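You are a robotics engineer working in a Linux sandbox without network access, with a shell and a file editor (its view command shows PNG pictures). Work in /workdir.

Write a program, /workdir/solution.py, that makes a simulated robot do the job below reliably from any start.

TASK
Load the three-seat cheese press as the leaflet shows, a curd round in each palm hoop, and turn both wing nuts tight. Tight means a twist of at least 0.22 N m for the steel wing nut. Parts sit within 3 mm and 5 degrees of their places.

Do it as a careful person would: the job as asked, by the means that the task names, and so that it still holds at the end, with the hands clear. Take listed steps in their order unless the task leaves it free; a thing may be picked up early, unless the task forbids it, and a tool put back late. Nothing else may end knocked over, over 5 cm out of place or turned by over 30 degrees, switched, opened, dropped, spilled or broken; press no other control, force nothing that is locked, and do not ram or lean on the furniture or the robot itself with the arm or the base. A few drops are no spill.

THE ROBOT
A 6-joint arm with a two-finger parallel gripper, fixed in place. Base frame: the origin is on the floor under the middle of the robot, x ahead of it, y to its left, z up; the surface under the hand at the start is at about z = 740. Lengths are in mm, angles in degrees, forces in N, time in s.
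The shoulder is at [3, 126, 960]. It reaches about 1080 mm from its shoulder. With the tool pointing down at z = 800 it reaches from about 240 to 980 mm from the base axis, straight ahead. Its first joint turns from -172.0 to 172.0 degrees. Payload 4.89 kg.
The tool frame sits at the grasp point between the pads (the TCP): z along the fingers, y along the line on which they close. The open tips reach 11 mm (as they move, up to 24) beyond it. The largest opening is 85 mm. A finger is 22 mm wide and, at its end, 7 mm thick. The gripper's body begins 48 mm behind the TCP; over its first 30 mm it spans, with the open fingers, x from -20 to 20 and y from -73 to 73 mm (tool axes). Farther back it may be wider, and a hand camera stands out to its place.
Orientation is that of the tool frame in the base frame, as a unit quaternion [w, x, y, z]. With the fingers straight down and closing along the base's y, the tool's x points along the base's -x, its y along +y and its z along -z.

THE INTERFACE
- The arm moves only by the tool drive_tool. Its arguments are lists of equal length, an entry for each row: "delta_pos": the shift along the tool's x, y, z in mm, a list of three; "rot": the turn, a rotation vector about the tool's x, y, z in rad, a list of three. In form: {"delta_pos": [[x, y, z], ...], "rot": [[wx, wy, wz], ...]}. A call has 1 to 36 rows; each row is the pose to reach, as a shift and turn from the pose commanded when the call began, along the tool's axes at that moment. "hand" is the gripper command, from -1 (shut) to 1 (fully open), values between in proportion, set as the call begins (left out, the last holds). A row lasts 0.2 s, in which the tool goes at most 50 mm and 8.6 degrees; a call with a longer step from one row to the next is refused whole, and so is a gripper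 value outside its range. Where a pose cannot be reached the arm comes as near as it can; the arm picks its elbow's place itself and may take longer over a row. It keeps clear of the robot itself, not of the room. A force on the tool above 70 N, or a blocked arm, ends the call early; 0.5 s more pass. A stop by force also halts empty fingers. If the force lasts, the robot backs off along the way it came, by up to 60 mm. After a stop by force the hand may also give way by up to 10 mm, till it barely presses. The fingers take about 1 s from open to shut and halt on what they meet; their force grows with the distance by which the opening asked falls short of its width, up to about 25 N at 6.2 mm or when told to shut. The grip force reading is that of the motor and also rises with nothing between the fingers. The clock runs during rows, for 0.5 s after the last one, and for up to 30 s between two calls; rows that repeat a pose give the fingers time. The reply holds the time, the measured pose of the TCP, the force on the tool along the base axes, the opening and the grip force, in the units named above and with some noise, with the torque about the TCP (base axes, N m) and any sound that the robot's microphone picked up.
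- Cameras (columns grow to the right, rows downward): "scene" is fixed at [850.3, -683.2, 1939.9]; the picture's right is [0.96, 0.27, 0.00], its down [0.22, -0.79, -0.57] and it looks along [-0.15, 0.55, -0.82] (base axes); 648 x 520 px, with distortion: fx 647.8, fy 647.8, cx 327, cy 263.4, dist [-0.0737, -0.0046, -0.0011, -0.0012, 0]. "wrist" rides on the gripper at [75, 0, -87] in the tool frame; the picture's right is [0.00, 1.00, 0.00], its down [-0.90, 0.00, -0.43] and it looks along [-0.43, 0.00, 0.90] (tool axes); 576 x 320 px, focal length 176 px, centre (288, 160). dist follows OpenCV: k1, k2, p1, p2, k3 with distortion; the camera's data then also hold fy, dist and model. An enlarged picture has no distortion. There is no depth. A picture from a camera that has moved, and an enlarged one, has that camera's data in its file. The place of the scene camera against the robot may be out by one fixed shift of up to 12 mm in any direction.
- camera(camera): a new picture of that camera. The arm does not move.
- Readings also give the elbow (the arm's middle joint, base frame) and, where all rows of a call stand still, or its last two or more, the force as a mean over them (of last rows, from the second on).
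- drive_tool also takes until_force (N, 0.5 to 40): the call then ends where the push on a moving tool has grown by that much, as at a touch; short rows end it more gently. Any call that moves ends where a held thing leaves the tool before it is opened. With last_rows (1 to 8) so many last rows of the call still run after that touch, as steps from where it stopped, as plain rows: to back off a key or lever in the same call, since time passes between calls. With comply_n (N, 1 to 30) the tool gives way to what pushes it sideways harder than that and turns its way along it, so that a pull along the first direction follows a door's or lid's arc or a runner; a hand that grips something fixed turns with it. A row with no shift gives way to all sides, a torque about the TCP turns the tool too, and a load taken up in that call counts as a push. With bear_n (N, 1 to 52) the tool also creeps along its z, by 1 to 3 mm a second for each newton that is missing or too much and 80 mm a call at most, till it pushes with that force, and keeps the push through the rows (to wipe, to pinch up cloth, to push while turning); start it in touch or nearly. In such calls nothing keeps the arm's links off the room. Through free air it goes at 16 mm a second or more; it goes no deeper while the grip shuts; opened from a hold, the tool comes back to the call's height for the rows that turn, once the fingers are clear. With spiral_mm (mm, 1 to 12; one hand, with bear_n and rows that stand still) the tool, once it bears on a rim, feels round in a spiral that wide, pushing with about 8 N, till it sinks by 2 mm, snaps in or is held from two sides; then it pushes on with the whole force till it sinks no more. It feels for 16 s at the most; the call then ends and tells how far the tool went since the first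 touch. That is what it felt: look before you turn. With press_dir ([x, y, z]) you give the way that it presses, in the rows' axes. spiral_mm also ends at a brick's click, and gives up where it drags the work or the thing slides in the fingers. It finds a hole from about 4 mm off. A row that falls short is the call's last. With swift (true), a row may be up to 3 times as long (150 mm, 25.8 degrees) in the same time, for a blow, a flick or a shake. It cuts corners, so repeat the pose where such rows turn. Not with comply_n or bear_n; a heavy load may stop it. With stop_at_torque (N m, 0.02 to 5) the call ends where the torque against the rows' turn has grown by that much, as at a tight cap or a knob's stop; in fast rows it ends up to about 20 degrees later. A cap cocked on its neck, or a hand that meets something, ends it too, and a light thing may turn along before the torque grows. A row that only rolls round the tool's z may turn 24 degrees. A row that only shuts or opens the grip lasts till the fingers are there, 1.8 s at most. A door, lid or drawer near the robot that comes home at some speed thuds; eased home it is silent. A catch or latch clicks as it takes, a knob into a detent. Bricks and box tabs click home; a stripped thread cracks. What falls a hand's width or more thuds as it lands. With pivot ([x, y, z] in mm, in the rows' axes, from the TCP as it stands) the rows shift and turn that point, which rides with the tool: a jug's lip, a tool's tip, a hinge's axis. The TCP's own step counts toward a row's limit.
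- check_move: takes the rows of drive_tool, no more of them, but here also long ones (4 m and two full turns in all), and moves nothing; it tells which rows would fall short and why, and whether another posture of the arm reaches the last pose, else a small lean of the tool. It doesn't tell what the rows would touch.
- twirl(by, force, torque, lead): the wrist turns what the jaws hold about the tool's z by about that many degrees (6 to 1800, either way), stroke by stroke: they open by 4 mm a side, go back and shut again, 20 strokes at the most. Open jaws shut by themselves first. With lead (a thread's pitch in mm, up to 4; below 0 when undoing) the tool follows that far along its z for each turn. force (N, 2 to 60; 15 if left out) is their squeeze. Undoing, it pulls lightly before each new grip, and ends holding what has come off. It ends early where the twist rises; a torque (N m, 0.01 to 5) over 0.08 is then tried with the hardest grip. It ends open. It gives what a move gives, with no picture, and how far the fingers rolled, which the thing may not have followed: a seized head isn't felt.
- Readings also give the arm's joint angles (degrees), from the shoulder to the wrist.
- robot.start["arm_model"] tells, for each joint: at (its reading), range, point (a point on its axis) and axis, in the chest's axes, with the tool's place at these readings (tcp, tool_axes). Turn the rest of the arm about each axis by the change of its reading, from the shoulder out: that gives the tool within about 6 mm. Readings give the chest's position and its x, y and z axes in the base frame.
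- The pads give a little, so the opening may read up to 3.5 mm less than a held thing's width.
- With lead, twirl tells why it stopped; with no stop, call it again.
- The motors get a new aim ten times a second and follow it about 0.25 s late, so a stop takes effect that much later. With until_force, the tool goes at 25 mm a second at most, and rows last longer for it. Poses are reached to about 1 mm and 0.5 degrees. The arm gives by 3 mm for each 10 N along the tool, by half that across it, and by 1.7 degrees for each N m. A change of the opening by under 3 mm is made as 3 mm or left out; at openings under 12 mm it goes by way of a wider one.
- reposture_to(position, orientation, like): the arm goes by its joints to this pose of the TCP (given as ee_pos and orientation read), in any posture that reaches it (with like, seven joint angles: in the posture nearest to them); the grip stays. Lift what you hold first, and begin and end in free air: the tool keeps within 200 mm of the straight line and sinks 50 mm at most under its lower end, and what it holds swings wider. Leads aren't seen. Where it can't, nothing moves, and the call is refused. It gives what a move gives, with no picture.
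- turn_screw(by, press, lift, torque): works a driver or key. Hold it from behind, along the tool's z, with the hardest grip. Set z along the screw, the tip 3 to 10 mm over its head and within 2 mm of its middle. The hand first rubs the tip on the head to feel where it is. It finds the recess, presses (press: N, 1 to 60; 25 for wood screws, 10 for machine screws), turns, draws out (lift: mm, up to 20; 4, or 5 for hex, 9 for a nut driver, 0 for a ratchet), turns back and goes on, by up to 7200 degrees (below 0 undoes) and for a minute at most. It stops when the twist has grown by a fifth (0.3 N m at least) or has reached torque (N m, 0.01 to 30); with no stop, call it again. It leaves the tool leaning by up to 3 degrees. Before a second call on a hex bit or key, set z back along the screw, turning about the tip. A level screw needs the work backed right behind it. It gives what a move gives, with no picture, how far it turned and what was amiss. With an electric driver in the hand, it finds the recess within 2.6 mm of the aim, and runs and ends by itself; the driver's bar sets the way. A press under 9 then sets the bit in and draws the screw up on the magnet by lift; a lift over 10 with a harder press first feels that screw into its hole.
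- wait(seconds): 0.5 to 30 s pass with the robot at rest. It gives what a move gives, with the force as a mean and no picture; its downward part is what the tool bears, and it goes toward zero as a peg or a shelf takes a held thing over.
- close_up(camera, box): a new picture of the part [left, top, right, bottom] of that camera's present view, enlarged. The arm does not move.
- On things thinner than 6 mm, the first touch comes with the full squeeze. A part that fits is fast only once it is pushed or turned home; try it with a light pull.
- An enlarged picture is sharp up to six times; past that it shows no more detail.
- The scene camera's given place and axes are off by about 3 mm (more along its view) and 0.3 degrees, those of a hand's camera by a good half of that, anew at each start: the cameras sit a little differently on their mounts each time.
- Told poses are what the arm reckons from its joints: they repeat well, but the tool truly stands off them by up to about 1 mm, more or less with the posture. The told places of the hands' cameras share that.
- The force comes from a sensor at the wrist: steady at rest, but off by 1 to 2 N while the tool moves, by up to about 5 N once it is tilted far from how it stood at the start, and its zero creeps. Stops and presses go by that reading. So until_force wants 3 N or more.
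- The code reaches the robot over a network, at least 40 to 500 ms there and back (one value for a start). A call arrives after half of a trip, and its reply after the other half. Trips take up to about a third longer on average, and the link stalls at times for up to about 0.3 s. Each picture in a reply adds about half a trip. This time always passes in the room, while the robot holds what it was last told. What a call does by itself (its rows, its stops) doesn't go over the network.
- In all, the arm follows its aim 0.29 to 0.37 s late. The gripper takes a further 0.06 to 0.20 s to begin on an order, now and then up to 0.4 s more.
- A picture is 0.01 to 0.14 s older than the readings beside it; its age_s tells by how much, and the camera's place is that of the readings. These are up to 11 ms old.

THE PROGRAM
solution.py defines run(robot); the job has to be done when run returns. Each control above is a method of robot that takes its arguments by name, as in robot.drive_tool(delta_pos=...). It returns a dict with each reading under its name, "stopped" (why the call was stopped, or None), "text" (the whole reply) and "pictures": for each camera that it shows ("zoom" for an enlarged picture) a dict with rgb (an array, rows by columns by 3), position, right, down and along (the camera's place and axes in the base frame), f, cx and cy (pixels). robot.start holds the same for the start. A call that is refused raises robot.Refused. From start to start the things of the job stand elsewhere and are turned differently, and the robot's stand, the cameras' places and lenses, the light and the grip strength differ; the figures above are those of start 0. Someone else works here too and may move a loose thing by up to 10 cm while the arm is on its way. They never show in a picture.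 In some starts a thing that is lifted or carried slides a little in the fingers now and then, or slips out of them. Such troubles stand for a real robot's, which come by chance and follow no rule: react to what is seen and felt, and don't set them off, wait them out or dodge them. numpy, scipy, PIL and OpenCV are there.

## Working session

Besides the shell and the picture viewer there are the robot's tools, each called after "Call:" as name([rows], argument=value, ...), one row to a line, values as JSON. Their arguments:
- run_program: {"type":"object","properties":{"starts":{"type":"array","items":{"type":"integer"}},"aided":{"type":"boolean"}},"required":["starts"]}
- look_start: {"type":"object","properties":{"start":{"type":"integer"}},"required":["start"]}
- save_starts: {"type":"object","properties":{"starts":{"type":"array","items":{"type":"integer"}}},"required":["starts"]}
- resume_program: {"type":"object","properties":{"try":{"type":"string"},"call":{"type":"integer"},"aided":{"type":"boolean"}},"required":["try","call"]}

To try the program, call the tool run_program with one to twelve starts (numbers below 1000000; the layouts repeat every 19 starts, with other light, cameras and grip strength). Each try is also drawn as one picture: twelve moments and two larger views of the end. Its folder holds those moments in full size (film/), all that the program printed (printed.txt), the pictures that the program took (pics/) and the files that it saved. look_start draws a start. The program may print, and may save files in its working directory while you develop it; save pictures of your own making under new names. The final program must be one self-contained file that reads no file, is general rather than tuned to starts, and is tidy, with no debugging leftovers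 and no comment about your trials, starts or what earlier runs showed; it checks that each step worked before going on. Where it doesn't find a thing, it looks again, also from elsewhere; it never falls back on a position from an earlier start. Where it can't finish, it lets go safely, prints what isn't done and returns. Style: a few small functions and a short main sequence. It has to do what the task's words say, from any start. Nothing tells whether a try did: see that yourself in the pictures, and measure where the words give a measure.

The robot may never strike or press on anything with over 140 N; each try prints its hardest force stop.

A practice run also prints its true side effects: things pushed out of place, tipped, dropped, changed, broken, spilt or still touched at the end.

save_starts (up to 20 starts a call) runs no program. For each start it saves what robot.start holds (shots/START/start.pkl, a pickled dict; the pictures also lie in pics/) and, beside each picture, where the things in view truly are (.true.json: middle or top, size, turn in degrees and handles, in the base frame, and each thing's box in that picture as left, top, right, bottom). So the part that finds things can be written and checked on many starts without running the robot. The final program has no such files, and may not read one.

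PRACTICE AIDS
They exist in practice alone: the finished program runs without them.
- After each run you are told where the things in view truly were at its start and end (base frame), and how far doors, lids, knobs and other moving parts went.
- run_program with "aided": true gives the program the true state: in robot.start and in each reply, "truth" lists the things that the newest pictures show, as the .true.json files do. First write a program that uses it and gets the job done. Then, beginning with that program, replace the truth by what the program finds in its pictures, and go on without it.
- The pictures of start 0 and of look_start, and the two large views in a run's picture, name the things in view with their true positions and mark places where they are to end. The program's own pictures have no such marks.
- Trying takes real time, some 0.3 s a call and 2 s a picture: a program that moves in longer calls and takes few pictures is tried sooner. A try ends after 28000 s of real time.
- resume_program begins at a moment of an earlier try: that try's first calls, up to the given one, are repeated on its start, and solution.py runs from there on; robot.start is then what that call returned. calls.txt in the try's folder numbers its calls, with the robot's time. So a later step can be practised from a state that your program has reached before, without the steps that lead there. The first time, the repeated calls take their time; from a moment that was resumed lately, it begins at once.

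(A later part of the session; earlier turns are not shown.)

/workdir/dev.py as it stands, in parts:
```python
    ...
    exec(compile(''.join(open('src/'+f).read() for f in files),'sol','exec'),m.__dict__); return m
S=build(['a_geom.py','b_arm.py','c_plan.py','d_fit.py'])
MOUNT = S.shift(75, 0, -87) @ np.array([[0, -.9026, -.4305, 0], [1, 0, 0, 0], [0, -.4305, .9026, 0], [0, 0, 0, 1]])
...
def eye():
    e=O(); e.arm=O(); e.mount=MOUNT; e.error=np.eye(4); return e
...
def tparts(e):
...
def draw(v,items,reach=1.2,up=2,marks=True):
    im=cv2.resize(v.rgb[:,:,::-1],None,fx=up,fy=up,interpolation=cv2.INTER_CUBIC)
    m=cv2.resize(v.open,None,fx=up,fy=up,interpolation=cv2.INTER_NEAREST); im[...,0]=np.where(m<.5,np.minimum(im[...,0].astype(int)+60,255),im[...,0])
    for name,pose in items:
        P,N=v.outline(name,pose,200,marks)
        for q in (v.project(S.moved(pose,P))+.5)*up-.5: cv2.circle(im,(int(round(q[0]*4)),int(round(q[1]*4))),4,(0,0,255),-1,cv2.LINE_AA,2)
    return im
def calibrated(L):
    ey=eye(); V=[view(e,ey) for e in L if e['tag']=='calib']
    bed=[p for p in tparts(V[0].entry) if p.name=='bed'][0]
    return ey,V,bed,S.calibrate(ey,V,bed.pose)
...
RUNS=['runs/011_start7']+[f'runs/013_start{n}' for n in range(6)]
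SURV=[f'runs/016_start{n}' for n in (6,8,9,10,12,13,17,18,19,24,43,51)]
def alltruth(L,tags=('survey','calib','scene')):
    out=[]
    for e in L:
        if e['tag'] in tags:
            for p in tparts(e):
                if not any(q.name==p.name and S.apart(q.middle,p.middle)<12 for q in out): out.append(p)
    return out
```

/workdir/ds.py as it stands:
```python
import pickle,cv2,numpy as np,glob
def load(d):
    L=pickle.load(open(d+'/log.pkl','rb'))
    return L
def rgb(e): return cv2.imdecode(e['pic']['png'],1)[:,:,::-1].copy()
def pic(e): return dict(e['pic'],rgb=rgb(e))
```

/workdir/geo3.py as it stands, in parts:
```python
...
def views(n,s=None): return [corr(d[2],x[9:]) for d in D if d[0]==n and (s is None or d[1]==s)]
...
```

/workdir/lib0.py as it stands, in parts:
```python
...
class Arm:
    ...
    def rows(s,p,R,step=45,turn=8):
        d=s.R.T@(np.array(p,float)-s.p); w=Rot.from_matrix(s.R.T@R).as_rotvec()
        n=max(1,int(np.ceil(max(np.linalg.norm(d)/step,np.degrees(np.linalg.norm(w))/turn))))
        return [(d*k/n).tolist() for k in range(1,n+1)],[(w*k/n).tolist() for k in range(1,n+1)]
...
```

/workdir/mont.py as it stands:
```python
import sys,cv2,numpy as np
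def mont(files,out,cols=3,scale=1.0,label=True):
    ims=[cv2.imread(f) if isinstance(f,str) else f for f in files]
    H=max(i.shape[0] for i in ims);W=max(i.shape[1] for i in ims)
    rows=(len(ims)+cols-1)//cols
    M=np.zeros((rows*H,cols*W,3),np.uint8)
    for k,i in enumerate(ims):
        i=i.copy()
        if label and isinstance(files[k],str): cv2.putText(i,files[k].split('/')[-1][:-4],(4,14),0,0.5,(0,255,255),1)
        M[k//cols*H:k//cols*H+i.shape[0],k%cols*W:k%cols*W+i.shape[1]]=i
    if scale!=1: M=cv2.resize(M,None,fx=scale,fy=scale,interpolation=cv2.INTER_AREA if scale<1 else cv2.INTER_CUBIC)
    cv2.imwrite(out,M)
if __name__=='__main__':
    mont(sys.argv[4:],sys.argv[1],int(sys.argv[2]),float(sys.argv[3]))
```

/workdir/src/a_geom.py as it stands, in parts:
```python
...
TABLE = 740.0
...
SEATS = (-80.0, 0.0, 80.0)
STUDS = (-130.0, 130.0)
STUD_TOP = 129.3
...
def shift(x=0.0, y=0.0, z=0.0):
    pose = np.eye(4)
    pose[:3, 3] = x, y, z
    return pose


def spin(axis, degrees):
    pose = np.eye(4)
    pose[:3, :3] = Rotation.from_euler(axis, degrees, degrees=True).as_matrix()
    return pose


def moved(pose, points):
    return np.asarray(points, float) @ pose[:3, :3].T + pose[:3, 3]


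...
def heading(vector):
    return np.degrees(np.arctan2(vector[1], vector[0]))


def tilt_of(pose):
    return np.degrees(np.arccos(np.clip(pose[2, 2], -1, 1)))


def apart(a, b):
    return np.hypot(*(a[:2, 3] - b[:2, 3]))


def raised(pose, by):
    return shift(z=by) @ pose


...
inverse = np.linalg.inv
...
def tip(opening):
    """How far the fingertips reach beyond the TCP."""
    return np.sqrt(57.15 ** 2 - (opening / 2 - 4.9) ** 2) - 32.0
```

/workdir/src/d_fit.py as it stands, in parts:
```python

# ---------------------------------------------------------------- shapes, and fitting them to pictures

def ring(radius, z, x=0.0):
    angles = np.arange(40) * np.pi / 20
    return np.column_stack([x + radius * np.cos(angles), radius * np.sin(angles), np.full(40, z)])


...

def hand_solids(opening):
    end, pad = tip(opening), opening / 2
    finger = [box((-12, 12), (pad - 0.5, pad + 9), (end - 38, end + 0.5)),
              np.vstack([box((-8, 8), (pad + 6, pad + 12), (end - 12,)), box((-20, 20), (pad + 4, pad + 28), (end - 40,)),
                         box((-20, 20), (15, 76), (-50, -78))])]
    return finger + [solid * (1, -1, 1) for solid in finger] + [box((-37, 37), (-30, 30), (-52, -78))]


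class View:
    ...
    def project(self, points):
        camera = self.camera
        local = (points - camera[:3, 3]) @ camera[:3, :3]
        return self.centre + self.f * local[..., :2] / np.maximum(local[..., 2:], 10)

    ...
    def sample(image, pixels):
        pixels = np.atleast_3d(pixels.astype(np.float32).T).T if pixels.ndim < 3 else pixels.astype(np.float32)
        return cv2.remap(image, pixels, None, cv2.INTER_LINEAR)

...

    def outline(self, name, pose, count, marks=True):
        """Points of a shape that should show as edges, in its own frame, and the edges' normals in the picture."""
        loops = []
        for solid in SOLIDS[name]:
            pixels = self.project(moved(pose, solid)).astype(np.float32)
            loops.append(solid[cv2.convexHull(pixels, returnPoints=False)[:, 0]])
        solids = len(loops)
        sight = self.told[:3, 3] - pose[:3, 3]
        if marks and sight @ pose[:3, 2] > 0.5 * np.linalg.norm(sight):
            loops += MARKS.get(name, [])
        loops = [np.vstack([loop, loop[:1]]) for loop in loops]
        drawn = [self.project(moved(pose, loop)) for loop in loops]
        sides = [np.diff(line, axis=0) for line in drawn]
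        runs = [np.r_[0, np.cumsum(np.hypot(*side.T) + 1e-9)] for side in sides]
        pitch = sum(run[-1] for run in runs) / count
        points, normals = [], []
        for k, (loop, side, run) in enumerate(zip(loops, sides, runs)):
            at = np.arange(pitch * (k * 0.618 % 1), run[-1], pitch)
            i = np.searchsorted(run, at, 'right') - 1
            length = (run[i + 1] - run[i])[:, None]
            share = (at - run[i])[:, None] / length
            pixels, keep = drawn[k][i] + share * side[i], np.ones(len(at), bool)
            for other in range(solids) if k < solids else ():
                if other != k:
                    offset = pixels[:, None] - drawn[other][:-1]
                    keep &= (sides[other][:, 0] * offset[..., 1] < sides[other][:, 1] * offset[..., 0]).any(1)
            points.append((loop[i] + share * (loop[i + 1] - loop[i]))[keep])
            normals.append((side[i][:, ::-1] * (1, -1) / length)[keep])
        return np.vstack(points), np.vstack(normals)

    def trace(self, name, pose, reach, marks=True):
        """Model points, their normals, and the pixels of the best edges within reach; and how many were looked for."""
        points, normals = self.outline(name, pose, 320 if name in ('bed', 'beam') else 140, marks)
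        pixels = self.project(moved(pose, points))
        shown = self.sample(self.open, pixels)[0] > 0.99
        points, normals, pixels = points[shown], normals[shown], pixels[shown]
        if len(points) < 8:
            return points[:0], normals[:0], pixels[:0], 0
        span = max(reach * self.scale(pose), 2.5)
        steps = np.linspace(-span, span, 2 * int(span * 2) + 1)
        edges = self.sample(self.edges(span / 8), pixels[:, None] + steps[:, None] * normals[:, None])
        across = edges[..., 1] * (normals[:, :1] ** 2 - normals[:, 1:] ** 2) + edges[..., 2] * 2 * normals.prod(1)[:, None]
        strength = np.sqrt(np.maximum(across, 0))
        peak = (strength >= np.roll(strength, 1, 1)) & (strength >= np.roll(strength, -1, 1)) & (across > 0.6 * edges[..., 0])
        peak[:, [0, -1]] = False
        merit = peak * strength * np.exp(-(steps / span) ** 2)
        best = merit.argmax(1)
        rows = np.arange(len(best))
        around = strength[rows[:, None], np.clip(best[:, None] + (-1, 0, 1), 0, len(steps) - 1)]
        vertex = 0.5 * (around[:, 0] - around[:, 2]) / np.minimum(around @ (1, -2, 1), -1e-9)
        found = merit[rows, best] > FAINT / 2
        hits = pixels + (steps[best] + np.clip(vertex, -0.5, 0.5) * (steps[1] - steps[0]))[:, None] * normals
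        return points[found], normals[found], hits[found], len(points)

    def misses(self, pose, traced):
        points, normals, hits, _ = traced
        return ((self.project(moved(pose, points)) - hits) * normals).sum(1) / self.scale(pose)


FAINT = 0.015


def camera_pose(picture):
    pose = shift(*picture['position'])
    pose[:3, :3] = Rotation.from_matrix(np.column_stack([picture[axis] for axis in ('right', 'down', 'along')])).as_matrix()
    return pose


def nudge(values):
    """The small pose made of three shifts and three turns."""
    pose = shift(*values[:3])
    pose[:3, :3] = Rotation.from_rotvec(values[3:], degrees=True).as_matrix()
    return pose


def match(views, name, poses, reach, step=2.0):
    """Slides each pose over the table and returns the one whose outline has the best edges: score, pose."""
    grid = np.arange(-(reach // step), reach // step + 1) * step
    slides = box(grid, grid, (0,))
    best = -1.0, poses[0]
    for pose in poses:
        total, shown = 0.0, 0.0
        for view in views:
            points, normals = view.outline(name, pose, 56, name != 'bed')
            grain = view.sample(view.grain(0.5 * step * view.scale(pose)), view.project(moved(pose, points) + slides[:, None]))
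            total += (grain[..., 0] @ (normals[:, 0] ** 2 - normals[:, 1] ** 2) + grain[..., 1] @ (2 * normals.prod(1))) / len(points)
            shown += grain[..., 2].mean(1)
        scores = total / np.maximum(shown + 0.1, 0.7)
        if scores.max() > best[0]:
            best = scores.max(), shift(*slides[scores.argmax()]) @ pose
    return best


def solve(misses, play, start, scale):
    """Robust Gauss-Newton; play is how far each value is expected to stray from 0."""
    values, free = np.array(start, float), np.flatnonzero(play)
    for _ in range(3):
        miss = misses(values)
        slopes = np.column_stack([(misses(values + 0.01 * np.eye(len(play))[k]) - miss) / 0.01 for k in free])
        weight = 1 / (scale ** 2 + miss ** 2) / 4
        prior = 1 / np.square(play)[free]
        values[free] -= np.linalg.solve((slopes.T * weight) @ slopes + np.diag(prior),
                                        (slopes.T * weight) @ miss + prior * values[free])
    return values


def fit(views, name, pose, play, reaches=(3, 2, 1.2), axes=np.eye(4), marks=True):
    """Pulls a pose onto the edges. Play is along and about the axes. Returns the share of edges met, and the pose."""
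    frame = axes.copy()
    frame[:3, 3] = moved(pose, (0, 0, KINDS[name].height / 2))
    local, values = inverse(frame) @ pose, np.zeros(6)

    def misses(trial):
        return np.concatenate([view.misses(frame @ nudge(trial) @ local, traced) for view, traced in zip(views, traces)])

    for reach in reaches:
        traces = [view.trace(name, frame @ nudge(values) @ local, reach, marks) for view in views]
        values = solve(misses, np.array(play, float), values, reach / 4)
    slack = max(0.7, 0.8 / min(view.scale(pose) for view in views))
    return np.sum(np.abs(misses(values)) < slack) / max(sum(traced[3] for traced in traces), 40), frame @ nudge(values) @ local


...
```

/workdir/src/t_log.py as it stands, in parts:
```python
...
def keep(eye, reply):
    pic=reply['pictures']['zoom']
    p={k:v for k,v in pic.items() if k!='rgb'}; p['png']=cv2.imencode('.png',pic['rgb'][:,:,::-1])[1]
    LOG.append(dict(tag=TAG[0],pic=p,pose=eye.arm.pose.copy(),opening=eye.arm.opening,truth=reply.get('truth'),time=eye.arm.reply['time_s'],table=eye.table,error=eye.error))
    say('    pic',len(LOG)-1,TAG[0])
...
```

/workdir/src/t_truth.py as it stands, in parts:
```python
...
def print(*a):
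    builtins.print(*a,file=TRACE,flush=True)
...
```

```bash
cd /workdir; cat > src/c_plan.py <<'E'

# ---------------------------------------------------------------- the parts

def ring(radius, z, x=0.0):
    angles = np.arange(40) * np.pi / 20
    return np.column_stack([x + radius * np.cos(angles), radius * np.sin(angles), np.full(40, z)])


def box(xs, ys, zs):
    return np.stack(np.meshgrid(xs, ys, zs), -1).reshape(-1, 3).astype(float)


def drum(radius, low, high, bevel):
    return np.vstack([ring(radius - bevel, low), ring(radius, low + bevel),
                      ring(radius, high - bevel), ring(radius - bevel, high)])


def plank(x, y, high, bevel):
    return np.vstack([box((bevel - x, x - bevel), (bevel - y, y - bevel), (0, high)),
                      box((-x, x), (-y, y), (bevel, high - bevel))])


WING = np.array([(x, y, z) for x, z in ((10.4, 1.4), (22, 13), (23, 20.7), (19, 25), (13, 23), (6.6, 13))
                 for y in (-2.1, 2.1)])
PETAL = np.array([(2, 0, 21), (11.6, -3.2, 21), (23, 0, 21), (11.6, 3.2, 21)])
SOLIDS = {
    'bed': [plank(152, 55, 28, 1)],
    'beam': [plank(150, 16, 20, 0.4)],
    'board': [plank(105, 40, 10, 0.5)],
    'follower': [drum(25.5, 0, 14, 1), drum(12.5, 13, 36, 1)],
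    'hoop': [drum(29.6, 0, 43.6, 1.5)],
    'curd': [drum(25, 0, 29.8, 3.6)],
    'collar': [drum(12.9, 0, 11.5, 1.1)],
    'nut': [np.vstack([ring(10, 0), ring(7.5, 13)]), WING, WING * (-1, 1, 1)],
}
MARKS = {
    'bed': [moved(shift(seat) @ spin('z', turn), PETAL) for seat in SEATS for turn in range(0, 360, 60)],
    'hoop': [ring(27.5, 43.2)],
    'beam': [ring(5.5, 19, stud) for stud in STUDS],
    'collar': [ring(5.9, 11.8)],
    'nut': [ring(4.1, 13), ring(7.5, 13)],
}

# count; half sizes and rounding of the footprint; height; colour against the table; tilts in which it can rest
Kind = namedtuple('Kind', 'count half round height tint tilts')
KINDS = {
    'bed': Kind(1, (152, 55), 0, 28, (0.40, -0.35), (0,)),
    'beam': Kind(1, (150, 16), 0, 20, (0.43, -0.19), (0,)),
    'board': Kind(1, (105, 40), 0, 10, (0.14, -0.13), (0,)),
    'follower': Kind(3, (0, 0), 25.5, 36, (0.33, -0.37), (0, 20, 90, 120, 180)),
    'hoop': Kind(3, (0, 0), 29.5, 44, (0.23, -0.35), (0, 20, 90)),
    'curd': Kind(3, (0, 0), 25, 30, (0.16, -0.18), (0, 20, 90)),
    'collar': Kind(2, (0, 0), 13, 12, (0.32, -0.53), (0, 25, 90)),
    'nut': Kind(2, (13, 0), 10, 25, (0.13, -0.10), (103, 0)),
}


def rests(name, tilts, levels=(0,), yaws=None):
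    """The poses in which a part can rest at these levels, with its middle over the origin."""
    poses = []
    for tilt in tilts:
        pose = spin('x', tilt) @ shift(z=-KINDS[name].height / 2)
        pose = raised(pose, TABLE - moved(pose, np.vstack(SOLIDS[name]))[:, 2].min())
        turns = range(0, 360, 45 if tilt < 45 else 15) if tilt % 180 else range(0, 180, 15) if KINDS[name].half[0] else (0,)
        poses += [raised(spin('z', yaw) @ pose, level) for level in levels for yaw in (turns if yaws is None else yaws)]
    return poses


@dataclass(eq=False)
class Part:
    """A thing and its pose: origin in the middle of its base, z along its axis."""
    name: str
    pose: np.ndarray
    loaded: bool = False

    @property
    def kind(self):
        return KINDS[self.name]

    @property
    def lying(self):
        return tilt_of(self.pose) > 45

    @property
    def middle(self):
        return self.pose @ shift(z=self.kind.height / 2)

    @property
    def points(self):
        return moved(self.pose, np.vstack(SOLIDS[self.name]))

    def gap(self, points):
        """Distance of points from the upright prism that holds the part."""
        middle = self.middle
        local = moved(inverse(shift(*middle[:3, 3]) @ spin('z', heading(middle[:, 0]))), points)
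        beside = np.hypot(*np.maximum(np.abs(local[:, :2]) - self.kind.half, 0).T) - self.kind.round
        gap = np.maximum(beside, points[:, 2] - self.points[:, 2].max())
        if self.name == 'bed':
            stud = np.hypot(np.abs(local[:, 0]) - STUDS[1], local[:, 1]) - 10
            gap = np.minimum(gap, np.maximum(stud, points[:, 2] - TABLE - STUD_TOP))
        return gap


def hand_points(opening):
    """Points on the outside of the fingers, and of the hand behind them, in the tool frame."""
    end, pad = tip(opening), opening / 2
    fingers = [(x, side * (pad + y), end - back) for x in (-11, 0, 11) for side in (-1, 1)
               for y, back in ((0, 0), (7, 0), (9, 18), (22, 37))]
    body = [(x, y, z) for x, z in ((-20, -48), (20, -48), (-25, -80), (25, -80)) for y in np.linspace(-73, 73, 9)]
    body += [(x, y, z) for x in (-67, -45, 60, 80, 97) for y in (-20, 0, 20) for z in (-82, -120)]
    body += [(r * np.cos(a), r * np.sin(a), z) for r, z in ((42, -95), (45, -160), (62, -215), (62, -290))
             for a in np.arange(12) * np.pi / 6]
    return np.array(fingers), np.array(body)
E
python3 - <<'E'
s=open('/workdir/src/d_fit.py').read()
a=s.index('def ring'); b=s.index('def hand_solids')
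s=s[:a]+s[b:]
s=s.replace("shapes, and fitting them to pictures","fitting shapes to pictures")
s=s.replace('''    def outline(self, name, pose, count, marks=True):''','''    def tint(self, name):
        """How well each pixel has the colour of a part."""
        if name not in self.cache:
            self.cache[name] = likeness(cv2.blur(self.image, (3, 3)) - self.eye.ground, name) * self.open
        return self.cache[name]

    def outline(self, name, pose, count, marks=True):''')
s=s.replace('''FAINT = 0.015

''','''FAINT = 0.015


def likeness(colours, name):
    tint = np.float32(KINDS[name].tint)
    return np.exp(-np.square(colours[..., :2] - tint).sum(-1) / (0.06 + 0.16 * np.hypot(*tint)) ** 2)

''')
a=s.index('def match'); b=s.index('def solve')
s=s[:a]+'''def match(views, name, poses, reach, step=2.0):
    """Slides each pose over the table, scoring its outline's edges and the colour within. Returns (score, pose), best first."""
    grid = np.arange(-(reach // step), reach // step + 1) * step
    slides = box(grid, grid, (0,))
    results = []
    for pose in poses:
        edges = colour = shown = 0.0
        for view in views:
            points, normals = view.outline(name, pose, 56, False)
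            pixels, scale = view.project(moved(pose, points) + slides[:, None]), view.scale(pose)
            grain = view.sample(view.grain(0.5 * step * scale), pixels)
            edges += (grain[..., 0] @ (normals[:, 0] ** 2 - normals[:, 1] ** 2) + grain[..., 1] @ (2 * normals.prod(1))) / len(points)
            colour += view.sample(view.tint(name), pixels - 2.5 * scale * normals).mean(1)
            shown += grain[..., 2].mean(1)
        shown = np.maximum(shown + 0.1, 0.7)
        scores = edges / shown * np.minimum(0.25 + 1.25 * colour / shown, 1)
        results.append((scores.max(), shift(*slides[scores.argmax()]) @ pose))
    return sorted(results, key=lambda result: -result[0])


'''+s[b:]
open('/workdir/src/d_fit.py','w').write(s)
E
cat > src/e_chart.py <<'E'

class Chart:
    """The table from above, pieced together from the nearest views."""
    CELL = 3.0

    def __init__(self, views):
        self.views = views
        spots = np.array([view.told[:2, 3] for view in views])
        self.low = spots.min(0) - 540
        axes = [np.arange(low, high, self.CELL) for low, high in zip(self.low, spots.max(0) + 540)]
        self.cells = np.stack(np.meshgrid(*axes, [TABLE + 12], indexing='ij'), -1)[:, :, 0]
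        image = weights = 0.0
        for view, spot in zip(views, spots):
            pixels = view.project(self.cells)
            weight = (view.sample(view.open, pixels) > 0.99) * np.exp(-np.square((self.cells[..., :2] - spot) / 100).sum(2))
            image, weights = image + view.sample(view.image, pixels) * weight[..., None], weights + weight
        self.seen = weights > 0
        self.image = np.float32(image / np.maximum(weights, 1e-300)[..., None])

    def ground(self):
        """The table's colour."""
        colours = self.image[self.seen]
        blue = colours[:, 1] - colours[:, 0]
        return np.median(colours[blue > 0.5 * np.percentile(blue, 90)], 0)

    def cover(self, parts, margin):
        """The cells that parts take up."""
        mask = np.zeros(self.seen.shape, np.uint8)
        for part in parts:
            cv2.fillConvexPoly(mask, cv2.convexHull(np.int32((part.points[:, :2] - self.low) / self.CELL + 0.5)[:, ::-1].copy()), 1)
        return ndimage.distance_transform_edt(mask == 0) * self.CELL <= margin if parts else mask > 0

    def bulky(self, parts):
        """The cells that are neither table nor parts: the floor, the walls and the tall things."""
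        colours = cv2.blur(self.image, (3, 3)) - self.views[0].eye.ground
        other = ((colours[..., 0] - colours[..., 1] > 0.15) | ~self.seen) & ~self.cover(parts, 9)
        return cv2.morphologyEx(np.uint8(other), cv2.MORPH_OPEN, disc(42 / self.CELL)) > 0

    def peaks(self, name, taken, count):
        """Likely places of a part outside the taken cells, each with its yaw."""
        kind, colours = KINDS[name], self.image - self.views[0].eye.ground
        heat = likeness(colours, name) * self.seen
        if name == 'nut':
            heat = np.abs(colours[..., 2] - cv2.medianBlur(np.uint8(np.clip(colours[..., 2] * 60 + 128, 0, 255)), 15) / 60 + 128 / 60)
            heat = np.float32(np.minimum(heat, 0.4) * np.clip(colours[..., 0] - colours[..., 1], 0.02, 0.2))
        heat = heat * ~taken
        yaws = range(0, 180, 4) if kind.half[1] else (0,)
        span = np.arange(-(count := int((kind.half[0] + kind.round + 20) / self.CELL)), count + 1) * self.CELL
        responses = []
        for yaw in yaws:
            local = np.abs(moved(spin('z', -yaw), np.stack(np.meshgrid(span, span, [0], indexing='ij'), -1)[:, :, 0]))
            out = (local[..., :2] - kind.half).max(2) if kind.half[1] else np.hypot(local[..., 0], local[..., 1]) - kind.round - kind.half[0] / 2
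            inner, outer = out < 0, (out > 5) & (out < 15)
            responses.append(cv2.filter2D(heat, -1, np.float32(inner / inner.sum() - 0.7 * outer / outer.sum())))
        best = np.max(responses, 0)
        tops = np.argwhere((best == ndimage.maximum_filter(best, 9 if not kind.half[1] else 25)) & (best > 0) & ~taken)
        tops = tops[np.argsort(-best[tuple(tops.T)])[:kind.count + 7]]
        return [(self.cells[i, j, :2], yaws[np.argmax([response[i, j] for response in responses])]) for i, j in tops]


def disc(radius):
    return cv2.getStructuringElement(cv2.MORPH_ELLIPSE, (2 * int(radius) + 1,) * 2)
E
sed -i "s/S=build(\['a_geom.py','b_arm.py','c_plan.py','d_fit.py'\])/S=build(['a_geom.py','b_arm.py','c_plan.py','d_fit.py','e_chart.py'])/" dev.py
sed -i "s/def alltruth(L,tags=('survey','calib','scene'))/def alltruth(L,tags=('survey','calib'))/" dev.py
cat > t7.py <<'E'
from dev import *
def find(chart,name,parts,T):
    kind=S.KINDS[name]; taken=chart.cover(parts,-1)
    if not kind.half[1]: taken=chart.cover([p for p in parts if not(p.name=='board' and name=='curd')],5)|chart.bulky(parts)
    out=[]
    for k,(spot,yaw) in enumerate(chart.peaks(name,taken,0)):
        at=S.shift(*spot); P=np.r_[spot,750][None]
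        V=sorted([v for v in chart.views if v.sample(v.open,v.project(P))[0,0]>.9],key=lambda v:S.apart(v.told,at))[:3]
        if not V: continue
        near=any(p.name=='board' and p.gap(P)[0]<20 for p in parts)
        if kind.half[1]: poses=S.rests(name,(0,),yaws=yaw+np.arange(-3,3.1,1.5))
        elif near and name=='curd': poses=S.rests(name,(0,),(0,10))+S.rests(name,(20,))
        else: poses=S.rests(name,kind.tilts[:1])
        sc,pose=S.match(V,name,[at@p for p in poses],14)[0]
        p=S.Part(name,pose); d=min(np.linalg.norm((p.middle-t.middle)[:3,3]) for t in T if t.name==name)
        out.append((sc,k,d,p))
    out.sort(key=lambda x:-x[0]); keep=[]
    for o in out:
        if all(S.apart(o[3].middle,q[3].middle)>25 for q in keep): keep.append(o)
    return keep
for r in (SURV+RUNS)[int(sys.argv[1])::2]:
    L=load(r); ey,V,bed,pose=calibrated(L); t=time.time()
    V=[view(e,ey) for e in L if e['tag']=='survey']; T=alltruth(L)
    chart=S.Chart(V); ey.ground=chart.ground(); parts=[]; line=r[-7:]
    for name,kind in S.KINDS.items():
        k=find(chart,name,parts,T); parts+=[x[3] for x in k[:kind.count]]
        good=k[:kind.count]; rest=k[kind.count:]
        line+=f" {name[:4]} {good[-1][0]:.2f}/{rest[0][0] if rest else 0:.2f} #{max(x[1] for x in good)} e{max(x[2] for x in good):.0f}"+('!!' if max(x[2] for x in good)>8 else '')
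    print(line,round(time.time()-t))
E
(OMP_NUM_THREADS=1 python3 t7.py 0 > tmp/o0 2>&1 &  OMP_NUM_THREADS=1 python3 t7.py 1 > tmp/o1 2>&1; wait); cat tmp/o0 tmp/o1
```

```text
Traceback (most recent call last):
  File "/workdir/t7.py", line 26, in <module>
    k=find(chart,name,parts,T); parts+=[x[3] for x in k[:kind.count]]
  File "/workdir/t7.py", line 14, in find
    sc,pose=S.match(V,name,[at@p for p in poses],14)[0]
            ~~~~~~~^^^^^^^^^^^^^^^^^^^^^^^^^^^^^^^^^
  File "sol", line 451, in match
  File "sol", line 382, in outline
IndexError: index 7 is out of bounds for axis 0 with size 7
Traceback (most recent call last):
  File "/workdir/t7.py", line 26, in <module>
    k=find(chart,name,parts,T); parts+=[x[3] for x in k[:kind.count]]
  File "/workdir/t7.py", line 14, in find
    sc,pose=S.match(V,name,[at@p for p in poses],14)[0]
            ~~~~~~~^^^^^^^^^^^^^^^^^^^^^^^^^^^^^^^^^
  File "sol", line 451, in match
  File "sol", line 382, in outline
IndexError: index 5 is out of bounds for axis 0 with size 5
```

```bash
cd /workdir; sed -i 's/at = np.arange(pitch \* (k \* 0.618 % 1), run\[-1\], pitch)/at = np.arange(pitch * (k * 0.618 % 1), run[-1] - 1e-6, pitch)/' src/d_fit.py
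(OMP_NUM_THREADS=1 python3 t7.py 0 > tmp/o0 2>&1 &  OMP_NUM_THREADS=1 python3 t7.py 1 > tmp/o1 2>&1; wait); cat tmp/o0 tmp/o1
```

```text
_start6 bed 0.80/0.14 #0 e1 beam 0.82/0.29 #0 e0 boar 0.80/0.46 #0 e1 foll 0.83/0.44 #2 e1 hoop 0.79/0.11 #2 e3 curd 0.72/0.21 #2 e2 coll 0.83/0.08 #1 e2 nut 0.46/0.15 #3 e1 5
_start9 bed 0.79/0.13 #0 e0 beam 0.85/0.24 #0 e1 boar 0.75/0.35 #0 e2 foll 0.83/0.37 #2 e1 hoop 0.78/0.24 #3 e1 curd 0.76/0.20 #2 e2 coll 0.82/0.21 #1 e1 nut 0.55/0.22 #2 e2 5
start12 bed 0.80/0.12 #0 e1 beam 0.84/0.27 #0 e1 boar 0.83/0.43 #0 e2 foll 0.84/0.45 #2 e2 hoop 0.78/0.14 #3 e2 curd 0.87/0.24 #2 e2 coll 0.84/0.23 #1 e2 nut 0.55/0.18 #3 e2 6
start17 bed 0.78/0.12 #0 e1 beam 0.80/0.15 #0 e1 boar 0.77/0.42 #0 e1 foll 0.85/0.42 #2 e1 hoop 0.79/0.13 #2 e2 curd 0.88/0.22 #2 e1 coll 0.83/0.11 #1 e2 nut 0.54/0.14 #1 e2 5
start19 bed 0.81/0.16 #0 e0 beam 0.78/0.26 #0 e2 boar 0.88/0.40 #0 e1 foll 0.78/0.33 #2 e3 hoop 0.72/0.06 #2 e3 curd 0.79/0.22 #2 e1 coll 0.86/0.20 #1 e1 nut 0.57/0.18 #3 e1 6
start43 bed 0.81/0.13 #0 e1 beam 0.81/0.28 #0 e3 boar 0.84/0.40 #0 e1 foll 0.85/0.46 #2 e1 hoop 0.79/0.12 #2 e2 curd 0.86/0.22 #2 e1 coll 0.80/0.08 #1 e2 nut 0.67/0.21 #1 e1 5
_start7 bed 0.73/0.14 #0 e1 beam 0.80/0.24 #0 e0 boar 0.82/0.28 #0 e0 foll 0.76/0.49 #2 e2 hoop 0.74/0.12 #2 e2 curd 0.49/0.22 #2 e10!! coll 0.82/0.11 #1 e2 nut 0.41/0.30 #7 e1 4
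_start1 bed 0.77/0.11 #0 e2 beam 0.75/0.26 #0 e1 boar 0.82/0.37 #0 e1 foll 0.79/0.36 #2 e3 hoop 0.78/0.12 #3 e3 curd 0.77/0.21 #2 e2 coll 0.79/0.15 #1 e1 nut 0.53/0.20 #1 e1 5
_start3 bed 0.79/0.18 #0 e1 beam 0.82/0.21 #0 e1 boar 0.74/0.42 #0 e2 foll 0.83/0.45 #2 e1 hoop 0.47/0.12 #3 e4 curd 0.65/0.23 #2 e2 coll 0.79/0.19 #1 e1 nut 0.58/0.18 #3 e2 5
_start5 bed 0.76/0.12 #0 e1 beam 0.84/0.24 #0 e1 boar 0.83/0.45 #0 e1 foll 0.79/0.44 #2 e3 hoop 0.76/0.12 #2 e3 curd 0.83/0.22 #2 e3 coll 0.84/0.11 #1 e3 nut 0.63/0.35 #1 e3 4
_start8 bed 0.79/0.11 #0 e2 beam 0.82/0.19 #0 e2 boar 0.93/0.45 #0 e2 foll 0.84/0.39 #2 e2 hoop 0.76/0.10 #2 e2 curd 0.83/0.20 #2 e3 coll 0.79/0.16 #1 e3 nut 0.55/0.27 #2 e2 5
start10 bed 0.83/0.13 #0 e2 beam 0.84/0.32 #0 e1 boar 0.82/0.40 #0 e1 foll 0.84/0.47 #2 e2 hoop 0.33/0.14 #5 e10!! curd 0.76/0.26 #2 e2 coll 0.83/0.15 #1 e3 nut 0.56/0.14 #4 e2 5
start13 bed 0.78/0.11 #0 e1 beam 0.82/0.22 #0 e1 boar 0.79/0.33 #0 e1 foll 0.83/0.43 #2 e3 hoop 0.80/0.12 #2 e2 curd 0.70/0.23 #2 e10!! coll 0.85/0.16 #1 e1 nut 0.53/0.27 #1 e2 5
start18 bed 0.79/0.14 #0 e2 beam 0.83/0.25 #0 e1 boar 0.89/0.36 #0 e1 foll 0.81/0.40 #2 e2 hoop 0.74/0.15 #2 e3 curd 0.84/0.22 #2 e2 coll 0.52/0.16 #2 e1 nut 0.47/0.24 #3 e2 5
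start24 bed 0.80/0.08 #0 e0 beam 0.86/0.26 #0 e1 boar 0.87/0.44 #0 e1 foll 0.81/0.39 #2 e2 hoop 0.71/0.03 #2 e2 curd 0.87/0.15 #2 e2 coll 0.84/0.12 #1 e2 nut 0.54/0.30 #5 e2 5
start51 bed 0.77/0.18 #0 e1 beam 0.83/0.21 #0 e1 boar 0.75/0.34 #0 e1 foll 0.82/0.43 #2 e2 hoop 0.78/0.10 #2 e1 curd 0.66/0.23 #2 e10!! coll 0.84/0.17 #1 e1 nut 0.60/0.27 #1 e2 5
_start0 bed 0.79/0.14 #0 e3 beam 0.80/0.19 #0 e2 boar 0.82/0.40 #0 e2 foll 0.78/0.47 #2 e2 hoop 0.74/0.14 #2 e3 curd 0.81/0.23 #2 e3 coll 0.82/0.09 #1 e2 nut 0.57/0.21 #2 e1 5
_start2 bed 0.84/0.14 #0 e2 beam 0.80/0.23 #0 e3 boar 0.82/0.37 #0 e1 foll 0.82/0.46 #2 e3 hoop 0.78/0.13 #4 e2 curd 0.55/0.20 #6 e6 coll 0.81/0.16 #2 e2 nut 0.53/0.18 #1 e3 5
_start4 bed 0.84/0.20 #0 e1 beam 0.79/0.29 #0 e0 boar 0.79/0.37 #0 e0 foll 0.83/0.37 #2 e2 hoop 0.79/0.12 #3 e2 curd 0.64/0.21 #2 e2 coll 0.75/0.20 #1 e2 nut 0.44/0.24 #8 e3 5
```

```bash
cd /workdir; cat > t8.py <<'E'
from dev import *
from scipy import ndimage
ims=[]
for r in SURV:
    L=load(r); ey,V,bed,pose=calibrated(L)
    V=[view(e,ey) for e in L if e['tag']=='survey']; T=alltruth(L)
    c=S.Chart(V); ey.ground=c.ground(); col=cv2.GaussianBlur(c.image,(0,0),0.7)-ey.ground
    warm=col[...,0]-col[...,1]
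    light=cv2.morphologyEx(col[...,2],cv2.MORPH_TOPHAT,S.disc(3))
    other=((warm>0.17)|(light>0.15)|~c.seen)&~c.cover(T,12)
    lab,n=ndimage.label(other,np.ones((3,3)))
    big=[k+1 for k,s in enumerate(ndimage.find_objects(lab)) if np.hypot(s[0].stop-s[0].start,s[1].stop-s[1].start)*3>110]
    big=np.isin(lab,big)
    M=c.image; im=np.clip(np.exp(np.dstack([M[...,1]+M[...,2],M[...,2],M[...,0]+M[...,2]]))-10,0,255).astype(np.uint8)
    im[big,2]=255; im[other&~big]=(0,255,0); im[~c.seen]=0
    x,y,w,h=cv2.boundingRect(np.uint8(c.seen))
    ims.append(im[y:y+h,x:x+w][::-1,::-1].copy())
mont(ims,'tmp/m.png',4,0.7)
E
python3 t8.py
```

```text
(no output)
```

View /workdir/tmp/m.png

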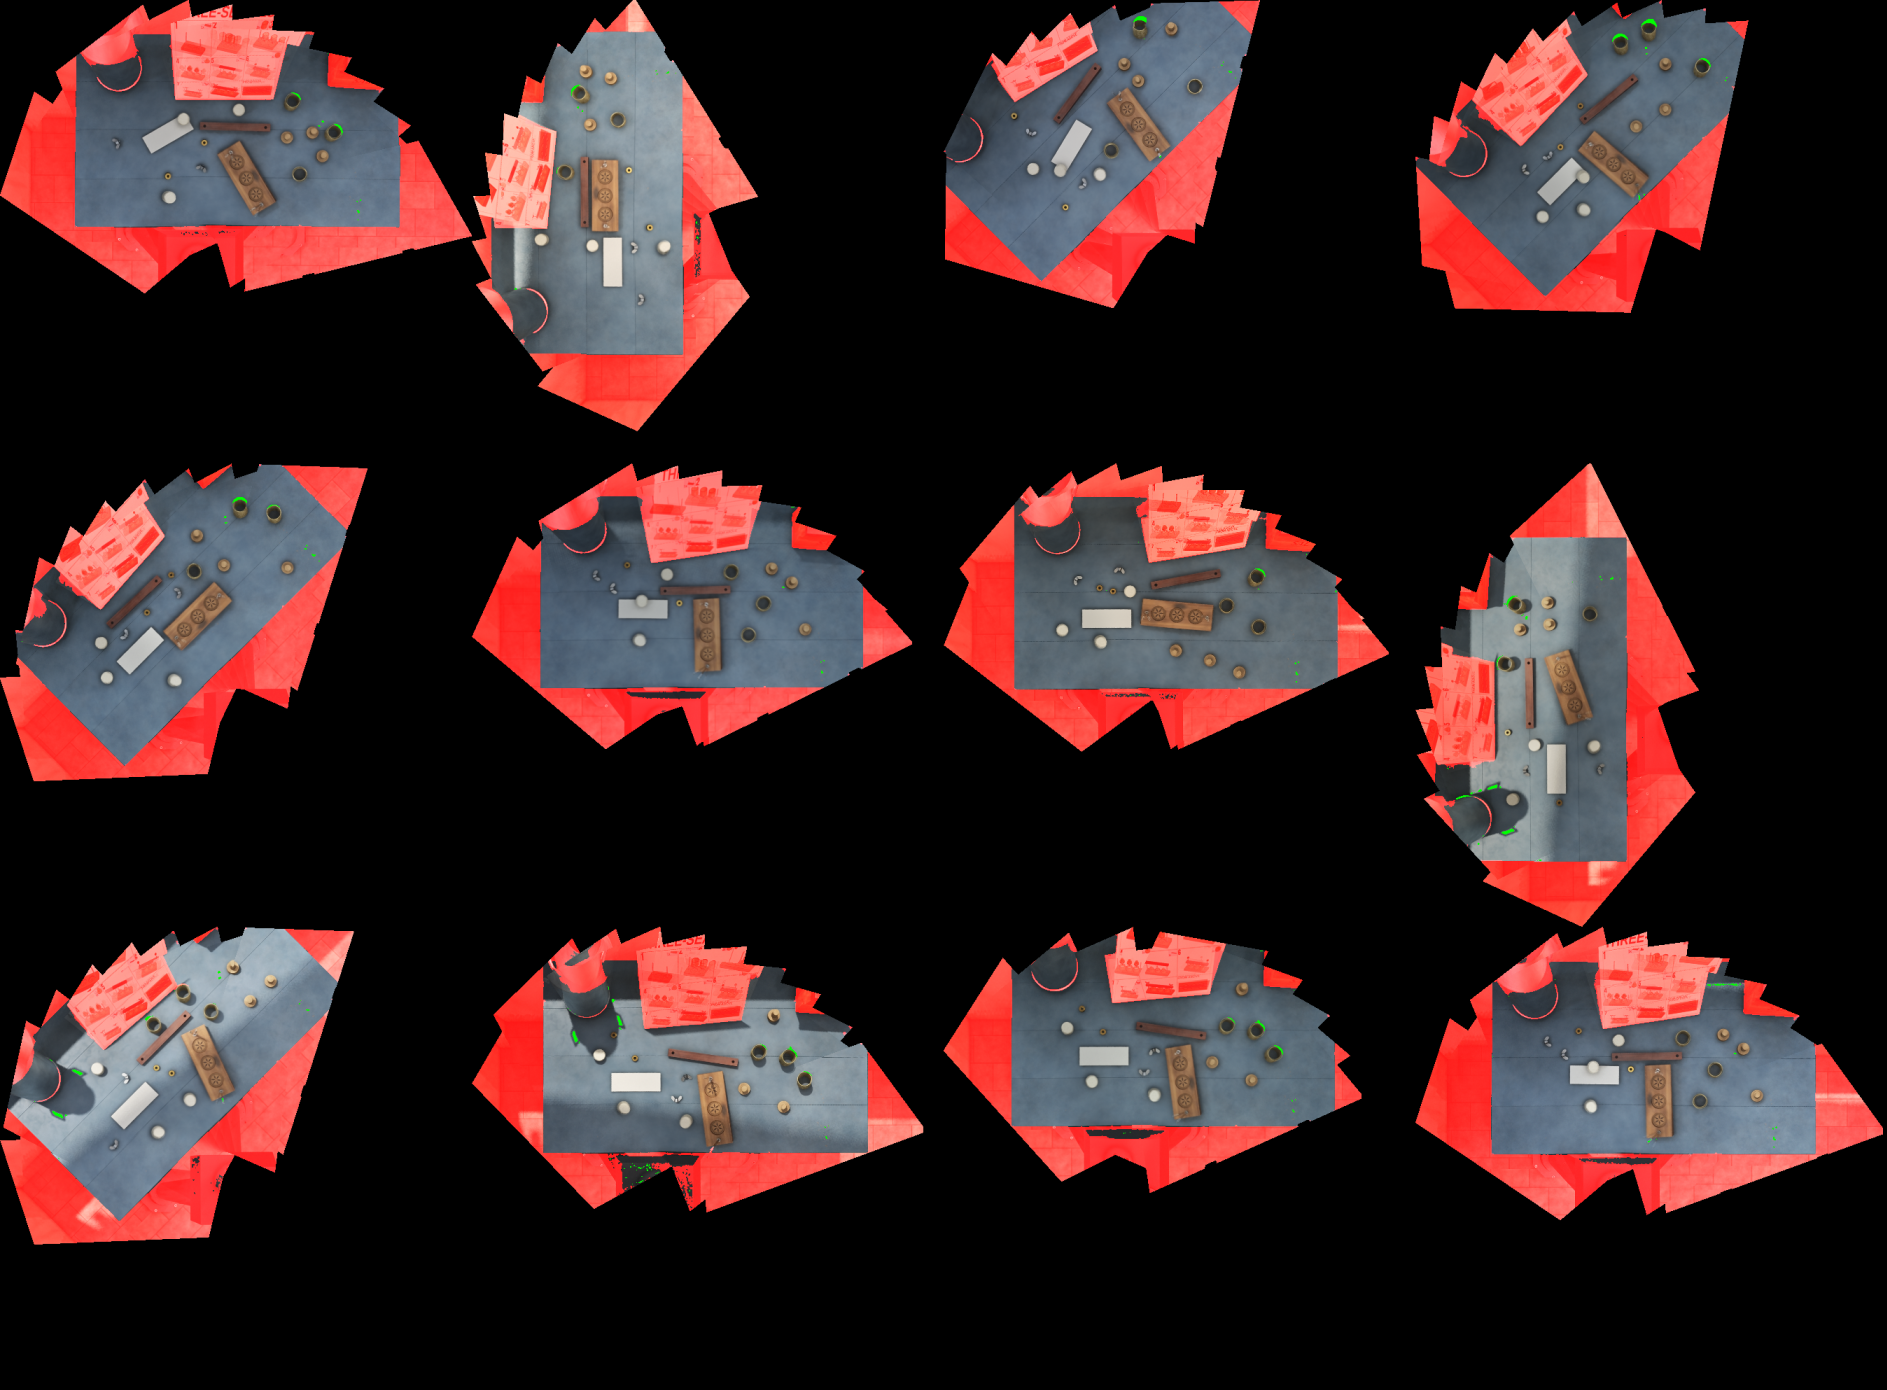

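```bash
cd /workdir; cat > src/e_chart.py <<'E'

def recognise(views, name, poses, reach):
    """The best of the poses after sliding and fitting; a part at rest counts for more than one that leans."""
    results = []
    for rank, (_, pose) in enumerate(match(views, name, poses, reach)[:4]):
        resting = min(abs(tilt_of(pose) - tilt) for tilt in (0, 90, 103, 120, 180)) < 0.5
        turn = 10 if KINDS[name].half[0] or 1 < tilt_of(pose) < 179 else 0
        if resting:
            results += match(views, name, [fit(views, name, pose, (5, 5, 0, 0, 0, turn))], 0, 1.2)
        if (rank == 0 or not resting) and name not in ('bed', 'board'):
            score, pose = match(views, name, [fit(views, name, pose, (5, 5, 5, 8, 8, turn), (4, 3, 2, 1.2))], 0, 1.2)[0]
            results.append((0.82 * score, pose))
    return max(results, key=lambda result: result[0])


class Chart:
    """The table from above, pieced together from the nearest views."""
    CELL = 3.0

    def __init__(self, views):
        self.views, self.eye = views, views[0].eye
        spots = np.array([view.told[:2, 3] for view in views])
        self.low = spots.min(0) - 620
        self.cells = self.grid(*(np.arange(low, high, self.CELL) for low, high in zip(self.low, spots.max(0) + 620)))
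        image = weights = 0.0
        for view, spot in zip(views, spots):
            pixels = view.project(self.cells)
            weight = (view.sample(view.open, pixels) > 0.99) * np.exp(-np.square((self.cells[..., :2] - spot) / 100).sum(2))
            image, weights = image + view.sample(view.image, pixels) * weight[..., None], weights + weight
        self.seen = weights > 0
        image = np.float32(image / np.maximum(weights, 1e-300)[..., None])
        if self.eye.ground is None:
            blue = (image[..., 1] - image[..., 0])[self.seen]
            self.eye.ground = np.median(image[self.seen][blue > 0.5 * np.percentile(blue, 90)], 0)
        self.colours = cv2.GaussianBlur(image, (0, 0), 0.7) - self.eye.ground
        self.warm = self.colours[..., 0] - self.colours[..., 1]

    @staticmethod
    def grid(xs, ys):
        return np.stack(np.meshgrid(xs, ys, [TABLE + 12], indexing='ij'), -1)[:, :, 0]

    def cover(self, outlines, margin):
        """The cells within a margin of convex outlines."""
        mask = np.ones(self.seen.shape, np.uint8)
        mask[0, 0] = 0
        for outline in outlines:
            corners = np.int32((outline[:, :2] - self.low) / self.CELL + 0.5)
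            cv2.fillConvexPoly(mask, cv2.convexHull(corners[:, ::-1].copy()), 0)
        return cv2.distanceTransform(mask, cv2.DIST_L2, 5) * self.CELL <= margin

    def clearance(self, parts):
        """Each cell's distance from whatever else stands on the table or behind it."""
        rims = cv2.morphologyEx(self.colours[..., 2], cv2.MORPH_TOPHAT, disc(3))
        other = ((self.warm > 0.17) | (rims > 0.15) | ~self.seen) & ~self.cover([part.points for part in parts], 12)
        labels, _ = ndimage.label(other, np.ones((3, 3)))
        long = [k for k, (rows, columns) in enumerate(ndimage.find_objects(labels), 1)
                if np.hypot(rows.stop - rows.start, columns.stop - columns.start) * self.CELL > 110]
        table, hub = self.eye.table[:, 0], self.eye.arm.hub[:2]
        behind = cv2.erode(np.uint8(self.cover([np.vstack([table, hub + 9 * (table - hub)])], 0)), disc(10)) > 0
        return cv2.distanceTransform(np.uint8(~(np.isin(labels, long) & behind)), cv2.DIST_L2, 5) * self.CELL

    def peaks(self, name, parts):
        """Likely places of a part beside the known ones, each with its yaw."""
        kind = KINDS[name]
        heat = likeness(self.colours, name)
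        if name == 'nut':
            light = np.uint8(np.clip(self.colours[..., 2] * 60 + 128, 0, 255))
            heat = np.minimum(cv2.absdiff(light, cv2.medianBlur(light, 15)), 24) * np.clip(self.warm, 0.02, 0.2)
        free = self.seen & ~self.cover([part.points for part in parts], 0 if kind.half[1] else 5)
        free &= self.cover([self.eye.table[:, 0]], 0)
        if not kind.half[1]:
            free &= cv2.dilate(cv2.erode(np.uint8((self.warm > 0.15) & free), disc(15)), disc(18)) == 0
        span = np.arange(-(size := (kind.half[0] + kind.round + 20) // self.CELL), size + 1) * self.CELL
        responses = []
        for yaw in range(0, 180, 4) if kind.half[1] else (0,):
            local = np.abs(moved(spin('z', -yaw), self.grid(span, span)))[..., :2]
            out = (local - kind.half).max(2) if kind.half[1] else np.linalg.norm(local, axis=2) - kind.round - kind.half[0] / 2
            inner, outer = out < 0, (out > 5) & (out < 15)
            responses.append(cv2.filter2D(np.float32(heat * free), -1, np.float32(inner / inner.sum() - 0.7 * outer / outer.sum())))
        best, yaws = np.max(responses, 0), 4 * np.argmax(responses, 0)
        tops = np.argwhere((best == ndimage.maximum_filter(best, 25 if kind.half[1] else 9)) & (best > 0.02) & free)
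        tops = tops[np.argsort(-best[tuple(tops.T)])[:16 if name == 'nut' else kind.count + 5]]
        return [(self.cells[i, j], yaws[i, j]) for i, j in tops]

    def facing(self, spot):
        """The nearest views that show a spot."""
        views = [view for view in self.views if view.sample(view.open, view.project(spot[None])).min() > 0.9]
        return sorted(views, key=lambda view: np.linalg.norm(view.told[:3, 3] - spot))[:3] or self.views[:1]


def disc(radius):
    return cv2.getStructuringElement(cv2.MORPH_ELLIPSE, (2 * radius + 1, 2 * radius + 1))
E
python3 - <<'E'
s=open('/workdir/src/d_fit.py').read()
s=s.replace('''Returns the share of edges met, and the pose."""''','''"""''').replace('the axes. """','the axes."""')
s=s.replace('''    slack = max(0.7, 0.8 / min(view.scale(pose) for view in views))
    return np.sum(np.abs(misses(values)) < slack) / max(sum(traced[3] for traced in traces), 40), frame @ nudge(values) @ local
''','''    return frame @ nudge(values) @ local
''')
s=s.replace("; and how many were looked for.",".").replace("return points[:0], normals[:0], pixels[:0], 0","return points[:0], normals[:0], pixels[:0]").replace("hits[found], len(points)","hits[found]").replace("points, normals, hits, _ = traced","points, normals, hits = traced")
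open('/workdir/src/d_fit.py','w').write(s)
E
cat >> dev.py <<'E'
def ready(r):
    L=load(r); ey,V,bed,pose=calibrated(L); ey.ground=None; ey.arm.hub=np.array([60,0,960.]); ey.table=L[-1].get('table')
    chart=S.Chart([view(e,ey) for e in L if e['tag']=='survey'])
    return L,ey,chart,pose
E
cat > t9.py <<'E'
from dev import *
res={}; bad=[]
for r in RUNS[int(sys.argv[1])::2]:
    L,ey,chart,bedpose=ready(r)
    for i,e in enumerate(L):
        t=e['tag'].split()
        if t[0] not in ('far','near'): continue
        v=view(e,ey); name=t[1]; T=tparts(e)
        c=[p for p in T if p.name==name]
        if not c: continue
        p=min(c,key=lambda p:np.linalg.norm(v.project(p.middle[:3,3])-(288,160)))
        if np.abs(v.project(p.middle[:3,3])-(288,160)).max()>130: continue
        lv=(0,10) if any(b.name=='board' and b.gap(p.pose[None,:3,3])[0]<10 for b in T) else (0,)
        at=S.shift(*(p.middle[:2,3]+(3,-3)))
        poses=S.rests(name,S.KINDS[name].tilts,lv,S.heading(p.pose[:,0])+np.arange(-3,3.1,1.5) if name=='beam' else None)
        sc,f=S.recognise([v],name,[at@q for q in poses],12); g=S.Part(name,f)
        key=name+('L' if p.lying else 'T' if p.tilt>5 else 'B' if p.pose[2,3]>745 else '')+' '+t[0]
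        d=np.linalg.norm((g.middle-p.middle)[:3,3]); dt=abs(S.tilt_of(f)-p.tilt)
        res.setdefault(key,[]).append((sc,d,dt))
        if d>3.5 or dt>4 or sc<.45: bad.append(draw(v,[(name,f)],up=1)); print(r[-7:],i,key,round(sc,2),round(d,1),round(S.tilt_of(f)),p.tilt)
for k,a in sorted(res.items()):
    a=np.array(a); print(k,len(a),'score',np.percentile(a[:,0],[0,50]),'err',np.percentile(a[:,1],[50,100]),'tilt',a[:,2].max().round(1))
if bad: mont(bad[:12],f'tmp/m{sys.argv[1]}.png',4,0.7)
E
(OMP_NUM_THREADS=1 python3 t9.py 0 > tmp/o0 2>&1 &  OMP_NUM_THREADS=1 python3 t9.py 1 > tmp/o1 2>&1; wait); cat tmp/o0 tmp/o1
```

```text
_start7 34 curdB far 0.48 1.9 14 0
_start1 53 follower far 0.76 4.4 20 0
_start1 72 beam near 0.66 9.3 0 0
_start1 92 nut far 0.32 3.4 0 0
_start3 74 collar far 0.41 3.0 15 0
_start3 75 collar near 0.39 7.4 90 0
_start3 80 collar far 0.37 3.4 14 0
_start5 69 beam near 0.59 3.6 0 0
_start5 74 collar far 0.49 5.1 18 0
_start5 81 collar near 0.63 4.1 97 0
_start5 118 nutL near 0.42 1.3 103 103
beam far 3 score [0.79 0.8 ] err [1.18 1.34] tilt 0.0
beam near 3 score [0.58 0.59] err [3.63 9.31] tilt 0.0
collar far 6 score [0.37 0.51] err [2.34 5.1 ] tilt 18.1
collar near 6 score [0.39 0.57] err [1.14 7.38] tilt 97.1
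curd far 9 score [0.95 1.  ] err [0.94 1.6 ] tilt 0.0
curd near 9 score [0.98 0.99] err [0.91 1.4 ] tilt 0.0
curdB far 2 score [0.48 0.68] err [1.46 1.95] tilt 14.2
curdB near 2 score [0.69 0.71] err [0.81 1.1 ] tilt 0.0
curdT far 9 score [0.59 0.61] err [1.21 1.57] tilt 1.6
curdT near 9 score [0.65 0.68] err [1.46 1.82] tilt 1.9
follower far 10 score [0.76 0.93] err [0.88 4.45] tilt 19.8
follower near 10 score [0.94 0.98] err [0.77 1.42] tilt 0.0
hoop far 14 score [0.8  0.91] err [0.65 1.42] tilt 0.0
hoop near 14 score [0.77 0.92] err [0.64 1.43] tilt 0.0
nut far 5 score [0.32 0.72] err [1.52 3.41] tilt 0.0
nut near 5 score [0.61 0.7 ] err [1.43 1.78] tilt 0.0
nutL far 20 score [0.61 0.89] err [1.4  2.92] tilt 0.0
nutL near 16 score [0.42 0.65] err [1.49 2.15] tilt 0.0
_start0 79 beam near 0.62 12.1 0 0
_start0 84 collar far 0.44 6.0 19 0
_start0 85 collar near 0.43 3.0 26 0
_start0 90 collar far 0.48 3.1 13 0
_start2 81 collar near 0.46 3.4 26 0
beam far 2 score [0.79 0.79] err [1.1  1.92] tilt 0.0
beam near 2 score [0.62 0.67] err [ 6.99 12.07] tilt 0.0
collar far 4 score [0.44 0.54] err [1.73 6.04] tilt 18.8
collar near 4 score [0.43 0.5 ] err [1.83 3.4 ] tilt 26.4
curd far 7 score [0.97 0.98] err [0.58 1.07] tilt 0.0
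curd near 6 score [0.95 0.98] err [0.61 1.03] tilt 0.0
curdB far 1 score [0.73 0.73] err [2.05 2.05] tilt 1.3
curdB near 1 score [0.66 0.66] err [0.32 0.32] tilt 0.0
curdT far 1 score [0.75 0.75] err [1.03 1.03] tilt 0.7
curdT near 1 score [0.76 0.76] err [0.5 0.5] tilt 1.8
follower far 8 score [0.91 0.92] err [0.59 1.26] tilt 0.0
follower near 8 score [0.95 0.97] err [0.51 1.21] tilt 0.0
hoop far 12 score [0.79 0.9 ] err [0.84 1.22] tilt 0.0
hoop near 11 score [0.76 0.86] err [0.63 1.11] tilt 1.5
nut far 5 score [0.52 0.68] err [0.37 1.02] tilt 0.0
nut near 5 score [0.54 0.69] err [0.44 0.69] tilt 0.0
nutL far 18 score [0.52 0.79] err [1.38 2.72] tilt 0.1
nutL near 16 score [0.49 0.84] err [1.06 1.76] tilt 0.0
```

```bash
cd /workdir; python3 -c "
import cv2,numpy as np
a=cv2.imread('tmp/m0.png');b=cv2.imread('tmp/m1.png');cv2.imwrite('tmp/m.png',np.vstack([a,b]))"
```

```text
(no output)
```

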